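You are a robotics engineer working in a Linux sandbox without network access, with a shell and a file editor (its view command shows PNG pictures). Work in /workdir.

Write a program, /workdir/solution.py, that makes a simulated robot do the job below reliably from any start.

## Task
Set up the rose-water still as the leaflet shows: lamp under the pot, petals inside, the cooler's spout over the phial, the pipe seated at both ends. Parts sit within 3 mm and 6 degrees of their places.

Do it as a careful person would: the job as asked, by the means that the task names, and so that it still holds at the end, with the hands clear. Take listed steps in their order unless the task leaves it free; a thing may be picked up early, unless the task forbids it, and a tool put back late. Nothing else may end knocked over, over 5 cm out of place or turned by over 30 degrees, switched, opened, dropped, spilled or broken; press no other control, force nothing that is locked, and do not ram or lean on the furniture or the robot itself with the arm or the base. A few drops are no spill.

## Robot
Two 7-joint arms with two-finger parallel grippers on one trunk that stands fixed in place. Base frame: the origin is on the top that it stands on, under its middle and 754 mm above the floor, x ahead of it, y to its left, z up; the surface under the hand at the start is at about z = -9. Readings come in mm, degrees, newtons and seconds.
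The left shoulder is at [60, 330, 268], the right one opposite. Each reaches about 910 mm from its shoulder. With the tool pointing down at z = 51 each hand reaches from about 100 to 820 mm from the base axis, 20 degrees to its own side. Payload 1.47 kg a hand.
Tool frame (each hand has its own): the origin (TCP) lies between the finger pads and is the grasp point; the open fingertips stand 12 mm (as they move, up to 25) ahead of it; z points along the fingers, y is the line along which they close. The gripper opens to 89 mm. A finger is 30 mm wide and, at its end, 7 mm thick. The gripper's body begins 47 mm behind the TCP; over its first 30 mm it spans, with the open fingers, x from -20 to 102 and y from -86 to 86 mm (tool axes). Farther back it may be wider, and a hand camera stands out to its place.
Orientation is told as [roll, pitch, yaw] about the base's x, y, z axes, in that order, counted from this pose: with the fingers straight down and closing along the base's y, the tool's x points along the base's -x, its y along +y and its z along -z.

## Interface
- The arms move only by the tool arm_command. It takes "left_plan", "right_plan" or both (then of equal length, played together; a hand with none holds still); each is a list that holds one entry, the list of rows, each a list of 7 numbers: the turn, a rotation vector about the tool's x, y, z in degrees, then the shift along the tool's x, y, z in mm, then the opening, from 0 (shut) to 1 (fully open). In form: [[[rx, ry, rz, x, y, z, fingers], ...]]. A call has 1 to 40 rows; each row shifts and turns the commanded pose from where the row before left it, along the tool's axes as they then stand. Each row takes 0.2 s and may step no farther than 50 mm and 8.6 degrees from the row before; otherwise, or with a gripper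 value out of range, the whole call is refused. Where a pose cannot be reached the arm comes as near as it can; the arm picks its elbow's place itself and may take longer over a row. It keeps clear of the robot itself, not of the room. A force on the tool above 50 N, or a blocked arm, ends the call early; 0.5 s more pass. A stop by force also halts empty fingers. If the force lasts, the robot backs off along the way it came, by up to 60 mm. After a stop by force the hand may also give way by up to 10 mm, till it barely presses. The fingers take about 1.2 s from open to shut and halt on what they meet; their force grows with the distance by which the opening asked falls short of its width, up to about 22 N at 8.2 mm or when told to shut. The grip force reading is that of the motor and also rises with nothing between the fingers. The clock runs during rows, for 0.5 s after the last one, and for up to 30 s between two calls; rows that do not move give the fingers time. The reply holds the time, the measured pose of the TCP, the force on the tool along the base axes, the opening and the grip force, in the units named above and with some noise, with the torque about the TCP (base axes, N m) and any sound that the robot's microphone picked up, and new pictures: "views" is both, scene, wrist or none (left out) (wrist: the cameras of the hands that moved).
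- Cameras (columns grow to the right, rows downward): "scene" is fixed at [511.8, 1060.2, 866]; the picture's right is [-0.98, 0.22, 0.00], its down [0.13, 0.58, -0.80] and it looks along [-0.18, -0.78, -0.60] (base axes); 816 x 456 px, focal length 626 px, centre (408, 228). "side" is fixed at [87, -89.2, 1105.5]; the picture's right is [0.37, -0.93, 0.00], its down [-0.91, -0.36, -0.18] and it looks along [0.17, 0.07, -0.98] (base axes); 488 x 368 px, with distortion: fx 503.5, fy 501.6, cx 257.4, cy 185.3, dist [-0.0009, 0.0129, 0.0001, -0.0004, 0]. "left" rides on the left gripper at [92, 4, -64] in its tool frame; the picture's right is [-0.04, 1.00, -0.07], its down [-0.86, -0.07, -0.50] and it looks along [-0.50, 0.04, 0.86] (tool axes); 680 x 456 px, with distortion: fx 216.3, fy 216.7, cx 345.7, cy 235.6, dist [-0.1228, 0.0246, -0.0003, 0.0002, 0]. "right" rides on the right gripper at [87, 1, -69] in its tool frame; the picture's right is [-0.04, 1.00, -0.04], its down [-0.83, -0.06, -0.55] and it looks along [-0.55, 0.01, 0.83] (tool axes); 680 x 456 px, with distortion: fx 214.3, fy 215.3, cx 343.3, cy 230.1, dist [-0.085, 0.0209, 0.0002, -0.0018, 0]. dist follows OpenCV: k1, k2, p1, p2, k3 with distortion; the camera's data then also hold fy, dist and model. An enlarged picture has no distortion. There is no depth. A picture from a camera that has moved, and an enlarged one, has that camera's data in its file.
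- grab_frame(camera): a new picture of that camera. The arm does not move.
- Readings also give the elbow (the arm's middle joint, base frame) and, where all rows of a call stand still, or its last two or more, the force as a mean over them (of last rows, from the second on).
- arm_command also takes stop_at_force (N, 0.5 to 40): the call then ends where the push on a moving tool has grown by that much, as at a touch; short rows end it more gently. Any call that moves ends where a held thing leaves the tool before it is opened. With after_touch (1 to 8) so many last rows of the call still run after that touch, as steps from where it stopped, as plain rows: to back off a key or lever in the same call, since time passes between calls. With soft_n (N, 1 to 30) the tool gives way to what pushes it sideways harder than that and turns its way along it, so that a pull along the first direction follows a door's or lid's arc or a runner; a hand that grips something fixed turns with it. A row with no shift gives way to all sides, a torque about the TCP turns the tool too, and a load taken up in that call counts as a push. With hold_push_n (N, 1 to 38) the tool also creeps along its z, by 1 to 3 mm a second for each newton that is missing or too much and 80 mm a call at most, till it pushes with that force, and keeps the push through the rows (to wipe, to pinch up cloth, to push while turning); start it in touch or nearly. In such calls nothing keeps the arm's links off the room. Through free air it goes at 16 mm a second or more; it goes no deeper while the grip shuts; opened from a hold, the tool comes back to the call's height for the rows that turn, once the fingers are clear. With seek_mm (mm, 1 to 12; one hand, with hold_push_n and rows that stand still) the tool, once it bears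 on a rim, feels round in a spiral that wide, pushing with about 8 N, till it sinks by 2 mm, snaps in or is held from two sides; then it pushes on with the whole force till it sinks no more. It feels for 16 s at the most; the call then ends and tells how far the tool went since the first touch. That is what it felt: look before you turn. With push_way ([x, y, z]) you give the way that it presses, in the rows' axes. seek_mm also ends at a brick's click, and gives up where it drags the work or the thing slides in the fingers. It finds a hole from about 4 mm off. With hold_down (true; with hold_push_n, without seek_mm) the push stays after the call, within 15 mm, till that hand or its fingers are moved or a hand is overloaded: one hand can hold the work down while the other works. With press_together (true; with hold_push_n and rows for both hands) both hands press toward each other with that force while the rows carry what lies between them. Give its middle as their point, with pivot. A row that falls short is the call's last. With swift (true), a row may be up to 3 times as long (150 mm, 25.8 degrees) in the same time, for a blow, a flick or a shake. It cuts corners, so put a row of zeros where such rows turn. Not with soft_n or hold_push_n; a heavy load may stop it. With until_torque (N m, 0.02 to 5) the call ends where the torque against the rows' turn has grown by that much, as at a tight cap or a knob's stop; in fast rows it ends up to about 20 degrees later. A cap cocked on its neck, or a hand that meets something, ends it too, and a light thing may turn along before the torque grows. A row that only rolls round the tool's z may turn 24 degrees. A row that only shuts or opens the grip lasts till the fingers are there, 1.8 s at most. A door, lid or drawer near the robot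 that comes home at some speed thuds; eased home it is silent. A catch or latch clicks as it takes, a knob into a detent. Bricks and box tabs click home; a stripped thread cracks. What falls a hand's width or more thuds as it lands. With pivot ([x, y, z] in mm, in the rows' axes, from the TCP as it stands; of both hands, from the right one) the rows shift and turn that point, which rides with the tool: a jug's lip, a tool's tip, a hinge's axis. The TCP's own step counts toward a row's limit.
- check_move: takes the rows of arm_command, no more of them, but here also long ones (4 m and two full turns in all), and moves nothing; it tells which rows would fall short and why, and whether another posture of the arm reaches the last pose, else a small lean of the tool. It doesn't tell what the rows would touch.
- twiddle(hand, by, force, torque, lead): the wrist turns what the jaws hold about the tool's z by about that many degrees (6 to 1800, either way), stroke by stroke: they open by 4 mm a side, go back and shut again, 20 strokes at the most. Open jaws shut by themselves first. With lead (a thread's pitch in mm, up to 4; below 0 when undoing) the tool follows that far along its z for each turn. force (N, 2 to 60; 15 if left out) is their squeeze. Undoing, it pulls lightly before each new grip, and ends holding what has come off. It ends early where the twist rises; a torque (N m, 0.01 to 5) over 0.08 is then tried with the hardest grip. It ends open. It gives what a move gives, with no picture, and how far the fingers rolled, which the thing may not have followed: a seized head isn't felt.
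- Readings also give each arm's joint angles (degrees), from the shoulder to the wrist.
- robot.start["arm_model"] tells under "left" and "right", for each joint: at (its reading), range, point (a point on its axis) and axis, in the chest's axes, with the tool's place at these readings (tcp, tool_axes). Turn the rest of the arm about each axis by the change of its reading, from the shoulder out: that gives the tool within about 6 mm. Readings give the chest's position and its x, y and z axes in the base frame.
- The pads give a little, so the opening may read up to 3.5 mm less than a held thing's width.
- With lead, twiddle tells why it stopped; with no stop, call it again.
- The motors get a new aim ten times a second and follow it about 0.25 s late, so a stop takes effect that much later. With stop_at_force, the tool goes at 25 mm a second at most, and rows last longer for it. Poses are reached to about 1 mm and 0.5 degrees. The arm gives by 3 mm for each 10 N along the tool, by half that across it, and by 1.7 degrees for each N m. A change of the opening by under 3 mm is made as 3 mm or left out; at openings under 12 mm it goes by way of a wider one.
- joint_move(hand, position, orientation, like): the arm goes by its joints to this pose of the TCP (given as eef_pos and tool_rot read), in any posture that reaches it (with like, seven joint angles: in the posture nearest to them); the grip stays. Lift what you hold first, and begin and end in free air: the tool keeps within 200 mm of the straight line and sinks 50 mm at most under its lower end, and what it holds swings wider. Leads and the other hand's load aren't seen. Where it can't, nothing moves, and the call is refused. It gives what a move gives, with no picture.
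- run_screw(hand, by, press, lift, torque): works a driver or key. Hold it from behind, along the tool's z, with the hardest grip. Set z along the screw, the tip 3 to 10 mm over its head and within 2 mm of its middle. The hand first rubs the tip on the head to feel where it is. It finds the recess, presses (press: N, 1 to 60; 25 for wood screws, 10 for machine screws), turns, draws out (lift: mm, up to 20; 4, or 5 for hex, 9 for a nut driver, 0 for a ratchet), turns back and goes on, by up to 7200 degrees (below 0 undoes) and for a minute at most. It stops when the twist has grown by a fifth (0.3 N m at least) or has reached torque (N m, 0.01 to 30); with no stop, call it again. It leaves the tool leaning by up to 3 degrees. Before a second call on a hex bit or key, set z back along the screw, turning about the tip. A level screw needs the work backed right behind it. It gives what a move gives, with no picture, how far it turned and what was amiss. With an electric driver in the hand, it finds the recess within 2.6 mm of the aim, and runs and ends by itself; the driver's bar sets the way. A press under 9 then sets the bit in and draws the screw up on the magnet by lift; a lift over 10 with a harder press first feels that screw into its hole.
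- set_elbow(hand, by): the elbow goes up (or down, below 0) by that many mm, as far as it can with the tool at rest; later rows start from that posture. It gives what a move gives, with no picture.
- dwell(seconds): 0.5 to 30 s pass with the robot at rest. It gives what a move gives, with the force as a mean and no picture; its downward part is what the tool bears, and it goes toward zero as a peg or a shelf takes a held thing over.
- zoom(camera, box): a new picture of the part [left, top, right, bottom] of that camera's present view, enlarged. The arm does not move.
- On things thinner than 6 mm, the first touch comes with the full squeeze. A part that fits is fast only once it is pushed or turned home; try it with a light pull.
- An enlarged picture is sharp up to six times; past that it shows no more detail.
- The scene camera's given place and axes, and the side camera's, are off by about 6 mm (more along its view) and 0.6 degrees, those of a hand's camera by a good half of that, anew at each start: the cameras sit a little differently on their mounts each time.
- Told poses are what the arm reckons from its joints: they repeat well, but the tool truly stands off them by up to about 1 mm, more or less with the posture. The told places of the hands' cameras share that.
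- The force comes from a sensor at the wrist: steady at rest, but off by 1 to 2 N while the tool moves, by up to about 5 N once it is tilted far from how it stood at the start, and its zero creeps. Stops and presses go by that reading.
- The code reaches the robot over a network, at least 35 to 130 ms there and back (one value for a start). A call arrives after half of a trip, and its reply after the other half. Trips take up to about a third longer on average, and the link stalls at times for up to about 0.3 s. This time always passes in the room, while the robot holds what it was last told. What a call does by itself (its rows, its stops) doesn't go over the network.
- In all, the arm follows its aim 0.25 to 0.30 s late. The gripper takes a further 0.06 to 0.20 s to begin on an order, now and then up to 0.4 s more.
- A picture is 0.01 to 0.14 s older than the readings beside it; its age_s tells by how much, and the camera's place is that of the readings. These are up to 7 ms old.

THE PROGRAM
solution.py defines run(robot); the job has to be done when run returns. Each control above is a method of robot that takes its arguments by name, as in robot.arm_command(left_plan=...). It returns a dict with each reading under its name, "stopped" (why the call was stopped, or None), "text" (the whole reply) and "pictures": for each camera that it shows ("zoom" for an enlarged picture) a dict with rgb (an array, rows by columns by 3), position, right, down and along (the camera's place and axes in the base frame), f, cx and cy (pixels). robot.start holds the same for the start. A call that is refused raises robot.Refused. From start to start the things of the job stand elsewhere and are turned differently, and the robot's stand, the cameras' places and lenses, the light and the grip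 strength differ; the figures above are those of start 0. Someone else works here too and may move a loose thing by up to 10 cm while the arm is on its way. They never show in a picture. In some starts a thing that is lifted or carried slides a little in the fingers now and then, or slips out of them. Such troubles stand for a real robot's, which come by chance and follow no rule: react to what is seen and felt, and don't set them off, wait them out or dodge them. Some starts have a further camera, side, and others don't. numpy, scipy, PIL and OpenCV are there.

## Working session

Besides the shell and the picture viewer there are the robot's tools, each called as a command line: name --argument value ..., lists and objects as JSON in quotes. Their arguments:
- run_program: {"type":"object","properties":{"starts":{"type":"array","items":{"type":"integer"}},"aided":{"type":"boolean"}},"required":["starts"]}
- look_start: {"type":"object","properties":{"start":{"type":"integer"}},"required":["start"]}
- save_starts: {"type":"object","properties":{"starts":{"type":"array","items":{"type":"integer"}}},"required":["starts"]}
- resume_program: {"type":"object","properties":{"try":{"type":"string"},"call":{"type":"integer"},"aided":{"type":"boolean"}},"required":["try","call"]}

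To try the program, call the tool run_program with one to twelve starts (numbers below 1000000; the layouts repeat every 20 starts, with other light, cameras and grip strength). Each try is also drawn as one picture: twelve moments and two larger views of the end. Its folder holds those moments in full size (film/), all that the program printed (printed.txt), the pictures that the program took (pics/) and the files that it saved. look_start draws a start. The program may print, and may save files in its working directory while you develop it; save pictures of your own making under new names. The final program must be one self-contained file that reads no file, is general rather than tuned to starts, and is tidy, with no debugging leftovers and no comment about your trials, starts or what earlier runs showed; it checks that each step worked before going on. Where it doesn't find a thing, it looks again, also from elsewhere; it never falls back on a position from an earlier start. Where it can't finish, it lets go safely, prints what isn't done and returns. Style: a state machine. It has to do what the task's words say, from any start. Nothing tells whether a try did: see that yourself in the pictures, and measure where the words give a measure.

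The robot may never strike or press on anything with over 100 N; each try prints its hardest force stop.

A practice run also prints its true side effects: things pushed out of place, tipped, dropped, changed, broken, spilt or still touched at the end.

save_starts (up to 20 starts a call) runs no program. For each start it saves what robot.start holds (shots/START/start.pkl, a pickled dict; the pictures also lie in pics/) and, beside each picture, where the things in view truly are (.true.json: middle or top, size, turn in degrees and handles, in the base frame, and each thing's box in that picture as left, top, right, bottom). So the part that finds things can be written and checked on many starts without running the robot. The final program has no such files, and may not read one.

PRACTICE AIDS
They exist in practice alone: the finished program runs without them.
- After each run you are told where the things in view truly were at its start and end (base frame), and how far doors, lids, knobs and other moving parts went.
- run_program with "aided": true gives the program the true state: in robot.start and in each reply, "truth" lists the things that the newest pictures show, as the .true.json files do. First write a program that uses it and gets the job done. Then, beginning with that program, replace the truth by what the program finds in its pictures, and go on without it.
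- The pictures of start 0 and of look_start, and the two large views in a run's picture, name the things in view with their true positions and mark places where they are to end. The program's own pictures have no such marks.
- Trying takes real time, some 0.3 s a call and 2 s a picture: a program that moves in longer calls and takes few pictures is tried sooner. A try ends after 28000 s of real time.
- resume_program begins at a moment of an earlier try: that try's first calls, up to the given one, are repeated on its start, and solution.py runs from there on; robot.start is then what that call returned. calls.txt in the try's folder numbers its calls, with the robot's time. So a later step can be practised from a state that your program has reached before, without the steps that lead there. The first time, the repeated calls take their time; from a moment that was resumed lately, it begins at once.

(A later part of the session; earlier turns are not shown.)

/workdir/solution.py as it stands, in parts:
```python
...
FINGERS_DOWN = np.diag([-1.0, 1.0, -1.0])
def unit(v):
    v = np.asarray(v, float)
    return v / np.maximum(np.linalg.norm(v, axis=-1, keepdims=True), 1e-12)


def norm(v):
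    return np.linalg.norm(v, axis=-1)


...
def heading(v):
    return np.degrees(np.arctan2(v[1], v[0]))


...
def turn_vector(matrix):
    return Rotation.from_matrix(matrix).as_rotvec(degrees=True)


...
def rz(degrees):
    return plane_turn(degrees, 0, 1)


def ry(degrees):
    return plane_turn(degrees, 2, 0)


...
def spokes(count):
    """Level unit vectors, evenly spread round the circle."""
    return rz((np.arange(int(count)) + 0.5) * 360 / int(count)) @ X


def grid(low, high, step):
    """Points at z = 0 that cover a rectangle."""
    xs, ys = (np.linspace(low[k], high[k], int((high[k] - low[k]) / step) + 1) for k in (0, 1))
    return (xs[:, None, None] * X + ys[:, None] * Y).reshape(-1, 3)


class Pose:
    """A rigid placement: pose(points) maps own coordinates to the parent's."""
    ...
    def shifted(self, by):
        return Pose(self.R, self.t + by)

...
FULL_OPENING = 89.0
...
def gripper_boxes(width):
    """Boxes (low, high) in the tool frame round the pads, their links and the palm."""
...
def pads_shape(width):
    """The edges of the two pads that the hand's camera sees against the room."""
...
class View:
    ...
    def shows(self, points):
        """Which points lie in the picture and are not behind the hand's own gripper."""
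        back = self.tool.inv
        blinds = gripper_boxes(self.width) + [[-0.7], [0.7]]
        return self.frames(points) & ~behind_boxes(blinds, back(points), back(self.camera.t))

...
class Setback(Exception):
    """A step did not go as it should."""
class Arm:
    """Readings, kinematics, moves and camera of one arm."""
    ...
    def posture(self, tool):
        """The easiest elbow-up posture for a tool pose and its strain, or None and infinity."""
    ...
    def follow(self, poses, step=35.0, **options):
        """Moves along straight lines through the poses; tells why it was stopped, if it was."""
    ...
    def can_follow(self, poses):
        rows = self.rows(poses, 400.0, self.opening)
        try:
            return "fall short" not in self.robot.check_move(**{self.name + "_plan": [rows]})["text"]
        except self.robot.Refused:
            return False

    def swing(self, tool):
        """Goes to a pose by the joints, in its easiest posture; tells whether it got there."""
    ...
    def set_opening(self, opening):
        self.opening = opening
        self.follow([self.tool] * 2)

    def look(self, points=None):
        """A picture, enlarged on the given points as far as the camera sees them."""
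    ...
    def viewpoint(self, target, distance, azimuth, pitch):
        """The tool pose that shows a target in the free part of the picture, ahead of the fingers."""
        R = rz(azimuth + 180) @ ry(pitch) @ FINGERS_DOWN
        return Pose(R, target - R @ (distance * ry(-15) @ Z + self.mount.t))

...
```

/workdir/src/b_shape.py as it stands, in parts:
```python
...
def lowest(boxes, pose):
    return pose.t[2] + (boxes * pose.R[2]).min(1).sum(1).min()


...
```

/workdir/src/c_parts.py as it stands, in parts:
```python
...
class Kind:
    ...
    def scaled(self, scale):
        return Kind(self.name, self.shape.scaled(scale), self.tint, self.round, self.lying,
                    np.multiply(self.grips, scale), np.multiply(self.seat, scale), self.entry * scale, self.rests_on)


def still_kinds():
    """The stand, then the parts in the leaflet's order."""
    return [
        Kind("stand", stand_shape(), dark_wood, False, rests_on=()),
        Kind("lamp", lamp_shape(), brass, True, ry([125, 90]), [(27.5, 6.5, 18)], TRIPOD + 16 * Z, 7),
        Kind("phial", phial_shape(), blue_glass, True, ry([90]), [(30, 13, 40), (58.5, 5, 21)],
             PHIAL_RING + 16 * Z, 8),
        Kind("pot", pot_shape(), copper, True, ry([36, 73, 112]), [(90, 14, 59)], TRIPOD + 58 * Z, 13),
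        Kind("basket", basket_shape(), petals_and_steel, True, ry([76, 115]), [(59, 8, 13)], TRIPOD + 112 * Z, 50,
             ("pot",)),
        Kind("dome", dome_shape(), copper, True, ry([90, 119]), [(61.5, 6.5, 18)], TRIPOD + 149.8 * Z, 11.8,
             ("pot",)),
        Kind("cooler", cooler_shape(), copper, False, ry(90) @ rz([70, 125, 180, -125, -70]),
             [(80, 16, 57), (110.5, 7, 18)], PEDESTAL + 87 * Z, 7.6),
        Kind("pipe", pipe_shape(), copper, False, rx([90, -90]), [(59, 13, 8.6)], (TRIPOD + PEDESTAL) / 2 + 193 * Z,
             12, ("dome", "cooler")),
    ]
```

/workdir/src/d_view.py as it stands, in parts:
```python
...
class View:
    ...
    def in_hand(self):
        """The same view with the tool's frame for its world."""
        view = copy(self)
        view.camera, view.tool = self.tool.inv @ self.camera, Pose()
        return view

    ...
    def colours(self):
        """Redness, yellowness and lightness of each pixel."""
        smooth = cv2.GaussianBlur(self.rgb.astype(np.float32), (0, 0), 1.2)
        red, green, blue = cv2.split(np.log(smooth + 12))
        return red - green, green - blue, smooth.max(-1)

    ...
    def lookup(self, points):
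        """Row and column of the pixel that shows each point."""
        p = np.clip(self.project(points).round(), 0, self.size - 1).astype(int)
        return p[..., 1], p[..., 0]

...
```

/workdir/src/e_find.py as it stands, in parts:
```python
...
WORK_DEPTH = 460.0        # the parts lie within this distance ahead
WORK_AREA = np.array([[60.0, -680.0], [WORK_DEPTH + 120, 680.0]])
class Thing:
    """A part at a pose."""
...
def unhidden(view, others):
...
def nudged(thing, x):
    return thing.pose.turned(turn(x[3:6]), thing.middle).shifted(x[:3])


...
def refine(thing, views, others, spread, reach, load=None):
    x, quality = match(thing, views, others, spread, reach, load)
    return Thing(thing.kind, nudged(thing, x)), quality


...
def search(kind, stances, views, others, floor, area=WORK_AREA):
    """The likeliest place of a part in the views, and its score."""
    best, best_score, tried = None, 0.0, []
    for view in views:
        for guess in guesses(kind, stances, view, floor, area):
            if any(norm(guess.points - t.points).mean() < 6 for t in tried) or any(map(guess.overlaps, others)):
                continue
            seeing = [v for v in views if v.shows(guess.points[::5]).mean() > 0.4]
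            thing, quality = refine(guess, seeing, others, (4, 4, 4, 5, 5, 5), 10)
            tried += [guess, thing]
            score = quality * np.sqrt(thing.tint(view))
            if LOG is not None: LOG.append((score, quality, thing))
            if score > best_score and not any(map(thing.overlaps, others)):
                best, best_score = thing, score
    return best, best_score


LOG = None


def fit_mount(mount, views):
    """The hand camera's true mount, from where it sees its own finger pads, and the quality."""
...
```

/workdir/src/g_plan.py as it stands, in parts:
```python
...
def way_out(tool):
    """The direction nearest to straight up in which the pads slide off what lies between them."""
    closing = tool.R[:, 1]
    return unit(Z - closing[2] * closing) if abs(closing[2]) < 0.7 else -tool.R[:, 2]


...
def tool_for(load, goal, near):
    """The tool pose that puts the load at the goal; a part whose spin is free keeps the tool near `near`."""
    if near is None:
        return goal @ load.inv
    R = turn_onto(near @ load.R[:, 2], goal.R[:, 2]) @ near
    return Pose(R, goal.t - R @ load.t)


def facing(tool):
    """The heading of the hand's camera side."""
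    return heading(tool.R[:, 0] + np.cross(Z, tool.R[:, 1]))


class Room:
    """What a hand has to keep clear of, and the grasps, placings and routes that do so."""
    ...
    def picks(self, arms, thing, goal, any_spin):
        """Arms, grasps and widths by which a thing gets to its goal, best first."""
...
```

```bash
cd /workdir && cat > src/h_job.py <<'E'


# ---------------------------------------------------------------- the job

NOMINAL_SCALE = 0.95
GLIMPSED, RECOGNISED = 0.45, 0.6      # least scores from afar and from close by
SEARCH_ORDER = ("stand", "pot", "cooler", "dome", "phial", "basket", "lamp", "pipe")
MOST_SETBACKS = 8                     # for any one part


class State(Enum):
    PREPARE = auto()
    SURVEY = auto()
    CHOOSE = auto()
    LOCATE = auto()
    APPROACH = auto()
    GRASP = auto()
    CARRY = auto()
    SEAT = auto()
    SET_ASIDE = auto()
    CHECK = auto()
    RECOVER = auto()
    FINISH = auto()
    DONE = auto()


def require(condition, problem):
    if not condition:
        raise Setback(problem)


class Job:
    """The state machine: each state is a method that returns the next state or raises a Setback."""

    def __init__(self, robot):
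        self.arms = [Arm(robot, "left"), Arm(robot, "right")]
        self.kinds = {kind.name: kind.scaled(NOMINAL_SCALE) for kind in still_kinds()}
        self.things = {}          # where each thing was last seen, unless it is lost or in the hand
        self.table = 0.0
        self.placed = ["stand"]
        self.setbacks = dict.fromkeys(self.kinds, 0)
        self.parked = set()
        self.name, self.arm = "stand", self.arms[0]
        self.grasp = self.load = None
        self.width, self.direct = 0.0, True

    def run(self):
        state = State.PREPARE
        while state is not State.DONE:
            try:
                state = getattr(self, "do_" + state.name.lower())()
            except Setback as problem:
                print(f"{self.name}: {problem}")
                self.setbacks[self.name] += 1
                state = State.RECOVER if self.setbacks[self.name] <= MOST_SETBACKS else State.FINISH

    # ---- what is known

    @property
    def kind(self):
        return self.kinds[self.name]

    def others(self, name=None):
        return [thing for other, thing in self.things.items() if other != name]

    def room(self, without=None):
        return Room(self.others(without), self.arms, self.table)

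    def seat_of(self, name):
        """Where a part belongs, going by the things that it rests on."""
        kind = self.kinds[name]
        carriers = [self.things[carrier] for carrier in kind.rests_on]
        if len(carriers) == 1:
            return carriers[0].pose @ Pose(t=kind.seat - carriers[0].kind.seat)
        high, low = (c.pose((kind.seat - c.kind.seat) * Z + kind.entry * Z) for c in carriers)
        along = unit(low - high)
        across = unit(np.cross(Z, along))
        return Pose(np.c_[along, across, np.cross(along, across)], (high + low) / 2 - kind.entry * Z)

    def misfit(self, name, seat):
        """How far a part is from a seat, in mm and degrees."""
        thing = self.things[name]
        off = seat.inv @ thing.pose
        middle = thing.kind.shape.skin[:, 2].max() / 2 * Z
        return norm(off(middle) - middle), off.tilt if thing.kind.round else norm(turn_vector(off.R))

    # ---- moving

    def move(self, poses, **options):
        stopped = self.arm.follow(poses, **options)
        require(not stopped, f"the move was stopped: {stopped}")

    def overhead(self, tool):
        """The pose at travelling height above a tool pose, moved in or out if it has to be."""
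        top = tool.shifted(max(self.room().travel_height - tool.t[2], 0) * Z)
        out = (top.t - self.arm.shoulder) * (1, 1, 0)
        tops = [top.shifted(unit(out) * np.sign(400 - norm(out)) * shift) for shift in range(0, 121, 20)]
        return next((pose for pose in tops if self.arm.posture(pose)[1] < 4), top)

    def rise(self):
        tool, top = self.arm.tool, self.overhead(self.arm.tool)
        if top.t[2] > tool.t[2] + 3:
            self.move([tool.shifted(min(70, top.t[2] - tool.t[2]) * way_out(tool)), top])

    def park(self, arm):
        if arm not in self.parked:
            self.arm = arm
            self.rise()
            away = rz(70 * arm.side)
            if arm.swing(Pose(away @ rz(180) @ FINGERS_DOWN, arm.shoulder + 340 * away @ X + 120 * Z)):
                self.parked.add(arm)

    def travel(self, arm, tool):
        """Brings an empty hand over everything to a pose, with the other arm out of the way."""
        for other in self.arms:
            if other is not arm:
                self.park(other)
        self.arm = arm
        self.parked.discard(arm)
        self.rise()
        top = self.overhead(tool)
        if not arm.swing(top):
            return False
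        if norm(top.t - tool.t) > 1:
            descent = [tool.shifted(min(50, top.t[2] - tool.t[2]) * Z), tool]
            if not arm.can_follow(descent):
                return False
            self.move(descent)
        return True

    def carry_over(self, tool):
        """Carries the load to just above a tool pose."""
        routes = (route[:-1] for route in self.room().routes(self.arm, self.load, tool))
        route = next((route for route in routes if self.arm.can_follow(route)), None)
        if route:
            self.move(route, step=30)
        return bool(route)

    def let_go(self):
        self.arm.set_opening(self.arm.width + 2 * RELEASE_GAP + 1)
        self.things[self.name], self.load = Thing(self.kind, self.arm.tool @ self.load.pose), None
        self.move([self.arm.tool.shifted(20 * way_out(self.arm.tool))], step=8)
        self.move([self.arm.tool.shifted(45 * way_out(self.arm.tool))])

    # ---- looking

    def views_of(self, thing, margin=0.0):
        """Views of a thing from two opposite sides, by the arm that reaches there best."""
        room = self.room()
        frame = thing.middle + (thing.points - thing.middle) * (1 + margin / thing.radius)
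        options = []
        for arm, side in product(self.arms, rz(np.arange(0, 180, 30)) @ X):
            tools = [arm.viewpoint(thing.middle, way * 140 * side, room.travel_height) for way in (1, -1)]
            along_pipe = abs(side @ thing.pose.R[:, 0]) if thing.kind.name == "pipe" else 0
            options.append((sum(room.cost(arm, tool, FULL_OPENING) + (norm(tool.t - arm.shoulder) / 400) ** 2
                                for tool in tools) + 4 * along_pipe + (arm is not self.arm), arm, tools))
        for cost, arm, tools in sorted(options, key=lambda option: option[0]):
            views = [arm.look(frame) for tool in tools if cost < np.inf and self.travel(arm, tool)]
            if len(views) == 2:
                return views
        raise Setback(f"no hand gets a view of the {thing.kind.name}")

    def find(self, name, views, area, enough):
        """Searches for a part upright, then leaning, then lying, till it is found well enough."""
        kind, best = self.kinds[name], (None, 0.0)
        floor = self.table + (0 if name == "stand" else 0.7 * BOARD_THICKNESS)
        for stances in ([np.eye(3)], ry([13]) if kind.round else [], kind.lying):
            if len(stances) and best[1] < enough:
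                best = max(best, search(kind, stances, views, self.others(name), floor, area), key=lambda b: b[1])
        return best

    def update(self, name, views, spread, reach):
        thing, quality = refine(self.things[name], views, self.others(name), spread, reach, self.load)
        if quality >= RECOGNISED:
            self.things[name] = thing
        return quality >= RECOGNISED

    def forget_moved(self, view):
        """Forgets the loose things that are in plain view but not where they were."""
        for name, thing in list(self.things.items()):
            if name not in self.placed and unhidden(view, self.others(name))(thing.points[::5]).mean() > 0.8:
                if refine(thing, [view], self.others(name), (3, 3, 3, 4, 4, 4), 8)[1] < GLIMPSED:
                    del self.things[name]

    def look_at_load(self):
        """Checks that the part is still in the hand and measures how it sits there."""
        require(abs(self.arm.width - self.width) < 5, "it is not in the hand as it should be")
        view = self.arm.look(self.arm.tool(self.load.points)).in_hand()
        fits = [refine(self.load, [view], [], (shift, 0.4, shift, 0.6, angle, 1.5), reach)
                for shift, angle, reach in ((1, 1, 4), (4, 7, 14))]
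        load, quality = fits[int(fits[1][1] > fits[0][1] + 0.03)]
        require(quality >= GLIMPSED, "cannot see how it sits in the hand")
        self.load = load

    def free_spots(self, view):
        """Upright poses on bare, even places, the handiest first."""
        here = self.arm.tool.t if self.load else self.things[self.name].middle
        radius = norm(self.kind.shape.skin[:, :2]).max()
        spots = grid((200, -480), (WORK_DEPTH - 40, 480), 15) + (self.table + BOARD_THICKNESS / 2) * Z
        space = cKDTree(self.room(self.name).things[:, :2]).query(spots[:, :2])[0] - radius
        disc = spots[:, None] + np.vstack([r * spokes(24) for r in np.linspace(8, min(radius, 30) + 10, 4)])
        unevenness = sum(np.ptp(c[view.lookup(disc)], axis=1) for c in view.colours[:2])
        cost = (0.5 * norm(spots - here) + 0.6 * norm(spots - self.seat_of(self.name).t)
                - 2 * np.minimum(space, 70) - 0.5 * spots[:, 0] + 500 * unevenness)
        usable = (space > 30) & (unevenness < 0.25) & view.shows(disc.reshape(-1, 3)).reshape(len(spots), -1).all(1)
        return [Pose(t=spots[k]) for k in np.argsort(cost) if usable[k]]

    # ---- states

    def do_prepare(self):
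        for arm in self.arms + self.arms:
            self.park(arm)
        for arm in self.arms:
            views = []
            for y, opening in ((60, 30), (200, 60), (340, FULL_OPENING)):
                self.travel(arm, arm.viewpoint(np.array([380, y * arm.side, 0]), 0 * X, 360))
                arm.set_opening(opening)
                views.append(arm.look(arm.tool(pads_shape(arm.width).edges[:, :3])))
            mount, quality = fit_mount(arm.told_mount, views)
            require(quality >= RECOGNISED, f"the {arm.name} camera does not make out its fingers")
            arm.mount = mount
        return State.SURVEY

    def do_survey(self):
        """Sweeps the table with the hand cameras, more widely each time, till every thing is known."""
        for x, half in ((310, (210, 250)), (400, (300, 330)), (250, (260, 300))):
            views = []
            for arm, y in product(sorted(self.arms, key=lambda arm: arm is not self.arm), (130, 380)):
                middle = np.array([x, y * arm.side, self.table + 30])
                if self.travel(arm, arm.viewpoint(middle, 40 * X, max(360, self.room().travel_height))):
                    views.append(arm.look(middle + grid(np.negative(half), half, 100)))
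            for name in SEARCH_ORDER:
                if name not in self.things and (name == "stand" or "stand" in self.things):
                    thing, score = self.find(name, views, WORK_AREA, RECOGNISED)
                    if score >= GLIMPSED:
                        self.things[name] = thing
                        if name == "stand":
                            self.measure_stand()
            if len(self.things) == len(self.kinds):
                return State.CHOOSE
        raise Setback("cannot find the " + ", ".join(name for name in self.kinds if name not in self.things))

    def measure_stand(self):
        """Finds the stand's exact pose, and with it the table's height and the size of the whole kit."""
        views = self.views_of(self.things["stand"])
        seen = self.things.pop("stand")
        stand = Thing(seen.kind, Pose(rz(heading(seen.pose.R[:, 0])), seen.pose.t))
        x, quality = match(stand, views, [], (3, 3, 5, 0.1, 0.1, 1.5, 0.025), 12)
        require(quality >= RECOGNISED, "cannot measure the stand")
        self.kinds = {name: kind.scaled(1 + x[6]) for name, kind in self.kinds.items()}
        self.things["stand"] = Thing(self.kinds["stand"], nudged(stand, x))
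        self.table = self.things["stand"].pose.t[2]

    def do_choose(self):
        waiting = [name for name in self.kinds if name not in self.placed]
        if not waiting:
            return State.FINISH
        self.name = waiting[0]
        return State.LOCATE

    def do_locate(self):
        last = self.things[self.name]
        views = self.views_of(last, margin=25)
        area = last.middle[:2] + [[-40], [40]]
        thing, score = max(refine(last, views, self.others(self.name), (3, 3, 3, 4, 4, 4), 10),
                           self.find(self.name, views, area, 0.75), key=lambda found: found[1])
        self.things[self.name] = thing
        if score < RECOGNISED:
            del self.things[self.name]
        self.wide_view = self.arm.look()
        self.forget_moved(self.wide_view)
        require(len(self.things) == len(self.kinds), "something is no longer where it was")
        return State.APPROACH

    def do_approach(self):
        """Hovers over a grasp that serves the seat too, or else one that stands the part somewhere handier."""
        thing, room = self.things[self.name], self.room(self.name)
        goals = [self.seat_of(self.name)] + self.free_spots(self.wide_view)[:24:8]
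        for goal in goals:
            self.direct = goal is goals[0]
            for _, arm, self.grasp, self.width in room.picks(self.arms, thing, goal, self.kind.round or not self.direct)[:10]:
                tool = thing.pose @ self.grasp
                lift = thing.points[:, 2].max() + 35 - lowest(gripper_boxes(self.width), tool)
                if self.travel(arm, tool.shifted(lift * way_out(tool))) and arm.can_follow([tool]):
                    self.goal = goal
                    return State.GRASP
        raise Setback("no hand can take it where it is")

    def do_grasp(self):
        arm, planned = self.arm, self.things[self.name].pose @ self.grasp

        def aim():
            view = arm.look(self.things[self.name].points)
            require(self.update(self.name, [view], (2, 2, 1, 1, 1, 1.5), 8), "it has moved")
            return self.things[self.name].pose @ self.grasp

        arm.set_opening(self.width + 2 * GRASP_GAP)
        self.forget_moved(arm.look())
        require(len(self.things) == len(self.kinds), "something is no longer where it was")
        tool = aim()
        require(norm(tool.t - planned.t) < 5, "it has moved")
        arm.follow([tool.shifted(norm(arm.tool.t - tool.t) * way_out(tool)), tool], step=5, stop_at_force=5)
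        require(norm(arm.tool.t - tool.t) < 3, "the fingers met something on the way down")
        arm.set_opening(0)
        require(abs(arm.width - self.width) < 5, "the fingers missed it")
        self.load = Thing(self.kind, arm.tool.inv @ self.things.pop(self.name).pose)
        self.move([arm.tool.shifted(25 * Z)], step=6)
        self.look_at_load()
        return State.CARRY if self.direct else State.SET_ASIDE

    def do_carry(self):
        """Brings the part over its seat, with a look at the seat past the part on the way."""
        arm, seat = self.arm, self.seat_of(self.name)
        for _, tool in self.room().placings(arm, self.load.pose, self.width, seat, self.kind.round)[:8]:
            if any(map(arm.can_follow, self.room().routes(arm, self.load, tool))):
                break
        else:
            return State.SET_ASIDE
        self.seat_views = []
        for offset in (45 * Y, -45 * Y) if self.name == "pipe" else (-65 * X,):
            if self.carry_over(tool.shifted(rz(facing(tool)) @ offset)):
                self.seat_views.append(self.look_at_seat())
        require(self.carry_over(tool), "the hand does not get over the seat")
        return State.SEAT

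    def look_at_seat(self):
        points = np.vstack([self.things[name].points for name in self.kind.rests_on])
        return self.arm.look(points[norm(points - self.seat_of(self.name).t) < 115])

    def do_seat(self):
        arm, views = self.arm, self.seat_views + [self.look_at_seat()]
        for name in self.kind.rests_on:
            spread = (1.5, 1.5, 1.5, 0.1, 0.1, 0.5) if name == "stand" else (1.5, 1.5, 1.5, 1, 1, 1)
            require(self.update(name, views, spread, 6), f"the {name} is not where it was")
        self.look_at_load()
        seat = self.seat_of(self.name)
        tool = tool_for(self.load.pose, seat, arm.tool.R if self.kind.round else None)
        up = seat.R[:, 2]
        mouth = tool.shifted((self.kind.entry + 4) * up)
        if not arm.follow([tool.shifted((arm.tool.t - tool.t) @ up * up), mouth], step=5, stop_at_force=5):
            arm.follow([tool.shifted(-OVERSHOOT[self.name] * up)], step=0.9, stop_at_force=3)
        short = (arm.tool.t - tool.t) @ up
        print("short", short, arm.force)
        if short > 30:
            self.move([mouth.shifted(10 * up)], step=8)
            raise Setback(f"it stopped {short:.0f} mm short of its seat")
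        self.let_go()
        return State.CHECK

    def do_set_aside(self):
        arm = self.arm
        placings = self.room().placings(arm, self.load.pose, self.width, self.goal, True)
        tool = next((tool for _, tool in placings[:8] if self.carry_over(tool) and arm.can_follow([tool])), None)
        require(tool, "the hand does not get to a free place")
        self.look_at_load()
        tool = tool_for(self.load.pose, self.goal, arm.tool.R)
        self.move([tool.shifted(14 * Z)], step=8)
        require(arm.follow([tool.shifted(-9 * Z)], step=1, stop_at_force=3), "it finds no ground there")
        self.let_go()
        return State.LOCATE

    def do_check(self):
        view = self.arm.look(np.vstack([self.things[self.name].points, self.things[self.name].middle + 60 * spokes(8)]))
        require(self.update(self.name, [view], (1.5, 1.5, 1.5, 2, 2, 2), 6), "it is not where it was let go")
        off, angle = self.misfit(self.name, self.seat_of(self.name))
        print(f"{self.name}: {off:.1f} mm and {angle:.1f} degrees off its seat")
        self.placed.append(self.name)
        return State.CHOOSE

    def do_recover(self):
        return State.FINISH

    def do_finish(self):
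        for arm in self.arms:
            self.park(arm)
        return State.DONE


OVERSHOOT = dict(lamp=4, phial=4, pot=8, basket=25, dome=6, cooler=4, pipe=8)


def run(robot):
    Job(robot).run()
E
sed -i 's/Kind("stand", stand_shape(), dark_wood, False, rests_on=())/Kind("stand", stand_shape(), dark_wood, False, seat=(0, 0, 0), rests_on=())/' src/c_parts.py
python3 - <<'E'
s=open('/workdir/src/e_find.py').read()
s=s.replace("            if LOG is not None: LOG.append((score, quality, thing))\n","").replace("LOG = None\n\n\n","")
open('/workdir/src/e_find.py','w').write(s)
E
cat > dev.py <<'E'


# ======== development tracing
import pickle as _pk, time as _tm, traceback as _tb
np.set_printoptions(precision=2,suppress=True,linewidth=200)
_L=[]; _n=[0]; _depth=[0]; _F=[]
def _log(*a): _L.append(' '.join(map(str,a)))
_print=print
def print(*a): _log('PRINT',*a); _print(*a)
def _vd(v): return (dict(rgb=v.rgb,f=v.focal[0],fy=v.focal[1],cx=v.centre[0]+.5,cy=v.centre[1]+.5),(v.camera.R,v.camera.t),(v.tool.R,v.tool.t),v.width)
def _td(t): return t and (t.kind.name,t.pose.R,t.pose.t,float(t.kind.shape.skin[:,2].max()))
_match=match
def match(thing,views,others,spread,reach,load=None,**k):
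    x,q=_match(thing,views,others,spread,reach,load,**k)
    if not _depth[0]:
        new=Thing(thing.kind,nudged(thing,x))
        _log(f'  fit#{len(_F)}',thing.kind.name,len(views),f'q {q:.2f}','dx',x[:6],x[6:] if len(x)>7 else '','at',new.pose.t,f'tilt {new.pose.tilt:.1f}','' if thing.kind.round else f'yaw {heading(new.pose.R[:,0]):.1f}')
        _F.append((_td(thing),_td(new),[_vd(v) for v in views],[_td(o) for o in others],_td(load),spread,reach,q))
    return x,q
_search=search
def search(kind,stances,views,others,*a,**k):
    _depth[0]+=1; t=_tm.time()
    try: th,sc=_search(kind,stances,views,others,*a,**k)
    finally: _depth[0]-=1
    _log(f'  search#{len(_F)}',kind.name,len(stances),f'{sc:.2f}',th and (th.middle,round(float(th.pose.tilt),1),round(float(heading(th.pose.R[:,0])))),f'{_tm.time()-t:.1f}s')
    _F.append((_td(Thing(kind,Pose())),_td(th),[_vd(v) for v in views],[_td(o) for o in others],None,a,0,sc))
    return th,sc
_fm=fit_mount
def fit_mount(m,v):
    r=_fm(m,v); _log('  mount',r[0].t-m.t,turn_vector(r[0].R@m.R.T),round(r[1],2)); return r
_follow=Arm.follow
def _f(s,poses,*a,**k):
    r=_follow(s,poses,*a,**k)
    _log('  follow',s.name[0],len(poses),'->',s.tool.t,f'err {norm(s.tool.t-poses[-1].t):.1f} w {s.width} F',s.force,'j',s.joints.round(),k,r or ''); return r
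Arm.follow=_f
_swing=Arm.swing
def _s(s,t):
    r=_swing(s,t); _log('  swing',s.name[0],t.t.round(),'' if r else 'FAILED',s.joints.round()); return r
Arm.swing=_s
_cf=Arm.can_follow
def _c(s,p):
    r=_cf(s,p)
    if not r: _log('  cannot follow',len(p),p[-1].t,_last[0][:300])
    return r
Arm.can_follow=_c
_last=['']; _clock=[0]
class _Spy:
    def __init__(s,r): s._r=r; s.start=r.start; s.Refused=r.Refused
    def __getattr__(s,n):
        def call(**k):
            try: o=getattr(s._r,n)(**k)
            except s.Refused as e: _log('  REFUSED',n,str(e)[:200]); raise
            _last[0]=o.get('text',''); _clock[0]=o.get('clock',_clock[0])
            for key in o:
                if 'sound' in key or 'heard' in key: _log('  SOUND',o[key])
            return o
        return call
for _k in [k for k in vars(Job) if k.startswith('do_')]:
    def _w(s,_o=getattr(Job,_k),_k=_k):
        _log(f'== {_k[3:].upper()} {s.name} t={_clock[0]} real={_tm.time()-_T0:.0f}'); return _o(s)
    setattr(Job,_k,_w)
_T0=_tm.time()
def run(robot):
    try: Job(_Spy(robot)).run()
    except Exception: _log(_tb.format_exc()); raise
    finally:
        open('log.txt','w').write('\n'.join(_L)+'\n'); _pk.dump(_F,open('fits.pkl','wb'))
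E
cat > build.sh <<'E'
#!/bin/bash
cd /workdir; if [ "$1" = final ]; then cat src/*.py > solution.py; else cat src/*.py dev.py $1 > solution.py; fi; python3 -c "import solution" && wc -l solution.py
E
chmod +x build.sh; ./build.sh; df -h /workdir | tail -1
```

```text
1458 solution.py
/dev/vda        252G  2.6G   79G   4% /
```

run_program --starts '[9,17]' --aided true

```text
start 9: the program ran to its end; ended at 101 s after 62 calls; force stops 0; side effects: none; picture: runs/010_start9/film.png
truly, at the start (base frame, mm): still stand middle [260.0, -180.0, 43.0], turned 6.0 degrees; spirit lamp middle [172.0, 136.0, 25.0], turned -112.0 degrees; blue phial middle [264.0, -567.0, 29.0], turned -68.0 degrees; copper still pot middle [281.0, 273.0, 56.0], turned -70.0 degrees; petal basket middle [229.0, 73.0, 38.0], turned -9.0 degrees; onion dome middle [317.0, 143.0, 39.0], turned 95.0 degrees; coil cooler middle [326.0, -377.0, 61.0], turned -107.0 degrees; swan-neck pipe middle [441.0, -422.0, 39.0], turned -87.0 degrees; still leaflet middle [592.0, -91.0, 130.0], turned -85.0 degrees; pipe board middle [355.0, -426.0, 15.0], turned -87.0 degrees; pot board middle [272.0, 180.0, 2.0], turned -78.0 degrees; small yellow t-shirt middle [535.0, 277.0, 30.0], its own corners (two of the hem, then the upper outer ends) [[613.0, 290.0, -1.0], [543.0, 274.0, -1.0], [475.0, 369.0, -1.0], [598.0, 207.0, -1.0]], the middle of its top edge [450.0, 290.0, 3.0], 20% lying open
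truly, at the end (base frame, mm): still stand middle [260.0, -180.0, 43.0], turned 6.0 degrees; spirit lamp middle [172.0, 136.0, 25.0], turned -112.0 degrees; blue phial middle [264.0, -567.0, 29.0], turned -68.0 degrees; copper still pot middle [281.0, 273.0, 56.0], turned -70.0 degrees; petal basket middle [229.0, 73.0, 38.0], turned -9.0 degrees; onion dome middle [317.0, 143.0, 39.0], turned 95.0 degrees; coil cooler middle [326.0, -377.0, 61.0], turned -107.0 degrees; swan-neck pipe middle [441.0, -422.0, 39.0], turned -87.0 degrees
lamp: no hand gets a view of the lamp

start 17: the program ran to its end; ended at 421 s after 305 calls; force stops 0; side effects: none; picture: runs/010_start17/film.png
truly, at the start (base frame, mm): still stand middle [257.0, -91.0, 42.0], turned 163.0 degrees; spirit lamp middle [301.0, 290.0, 22.0], turned -82.0 degrees; blue phial middle [231.0, -434.0, 35.0], turned 68.0 degrees; copper still pot middle [392.0, 346.0, 54.0], turned -78.0 degrees; petal basket middle [237.0, 192.0, 35.0], turned 8.0 degrees; onion dome middle [335.0, 207.0, 36.0], turned -179.0 degrees; coil cooler middle [333.0, -317.0, 61.0], turned -153.0 degrees; swan-neck pipe middle [427.0, -335.0, 38.0], turned -78.0 degrees; still leaflet middle [595.0, 16.0, 124.0], turned -86.0 degrees; pipe board middle [341.0, -354.0, 13.0], turned -78.0 degrees; pot board middle [330.0, 249.0, -1.0], turned -92.0 degrees
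truly, at the end (base frame, mm): still stand middle [257.0, -91.0, 42.0], turned 163.0 degrees; spirit lamp middle [337.0, -115.0, 32.0], turned -132.0 degrees; blue phial middle [152.0, -59.0, 45.0], turned 111.0 degrees; copper still pot middle [337.0, -115.0, 106.0], turned -124.0 degrees; petal basket middle [337.0, -116.0, 144.0], turned -20.0 degrees; onion dome middle [337.0, -114.0, 178.0], turned 150.0 degrees; coil cooler middle [192.0, -71.0, 140.0], turned 162.0 degrees; swan-neck pipe middle [274.0, -96.0, 219.0], turned 164.0 degrees
short 1.2583251256557937 [-0.6  0.4  0.4]
lamp: 1.7 mm and 0.0 degrees off its seat
short 7.2191094075444076 [-1.4  0.2 -0.6]
phial: 2.6 mm and 0.1 degrees off its seat
short 2.3986880681850886 [-0.1  0.8 -3. ]
pot: 1.6 mm and 0.5 degrees off its seat
short 4.186476116070448 [-0.3  0.8  0.2]
basket: 4.3 mm and 0.2 degrees off its seat
short 0.19288652451642624 [-0.6  0.1  0.4]
dome: 0.5 mm and 0.5 degrees off its seat
short 1.3087001898351174 [-0.1 -0.6 -2.1]
cooler: 1.3 mm and 0.5 degrees off its seat
short 11.509765484647403 [ 0.1 -0.8 -0.3]
pipe: 12.1 mm and 1.2 degrees off its seat
```

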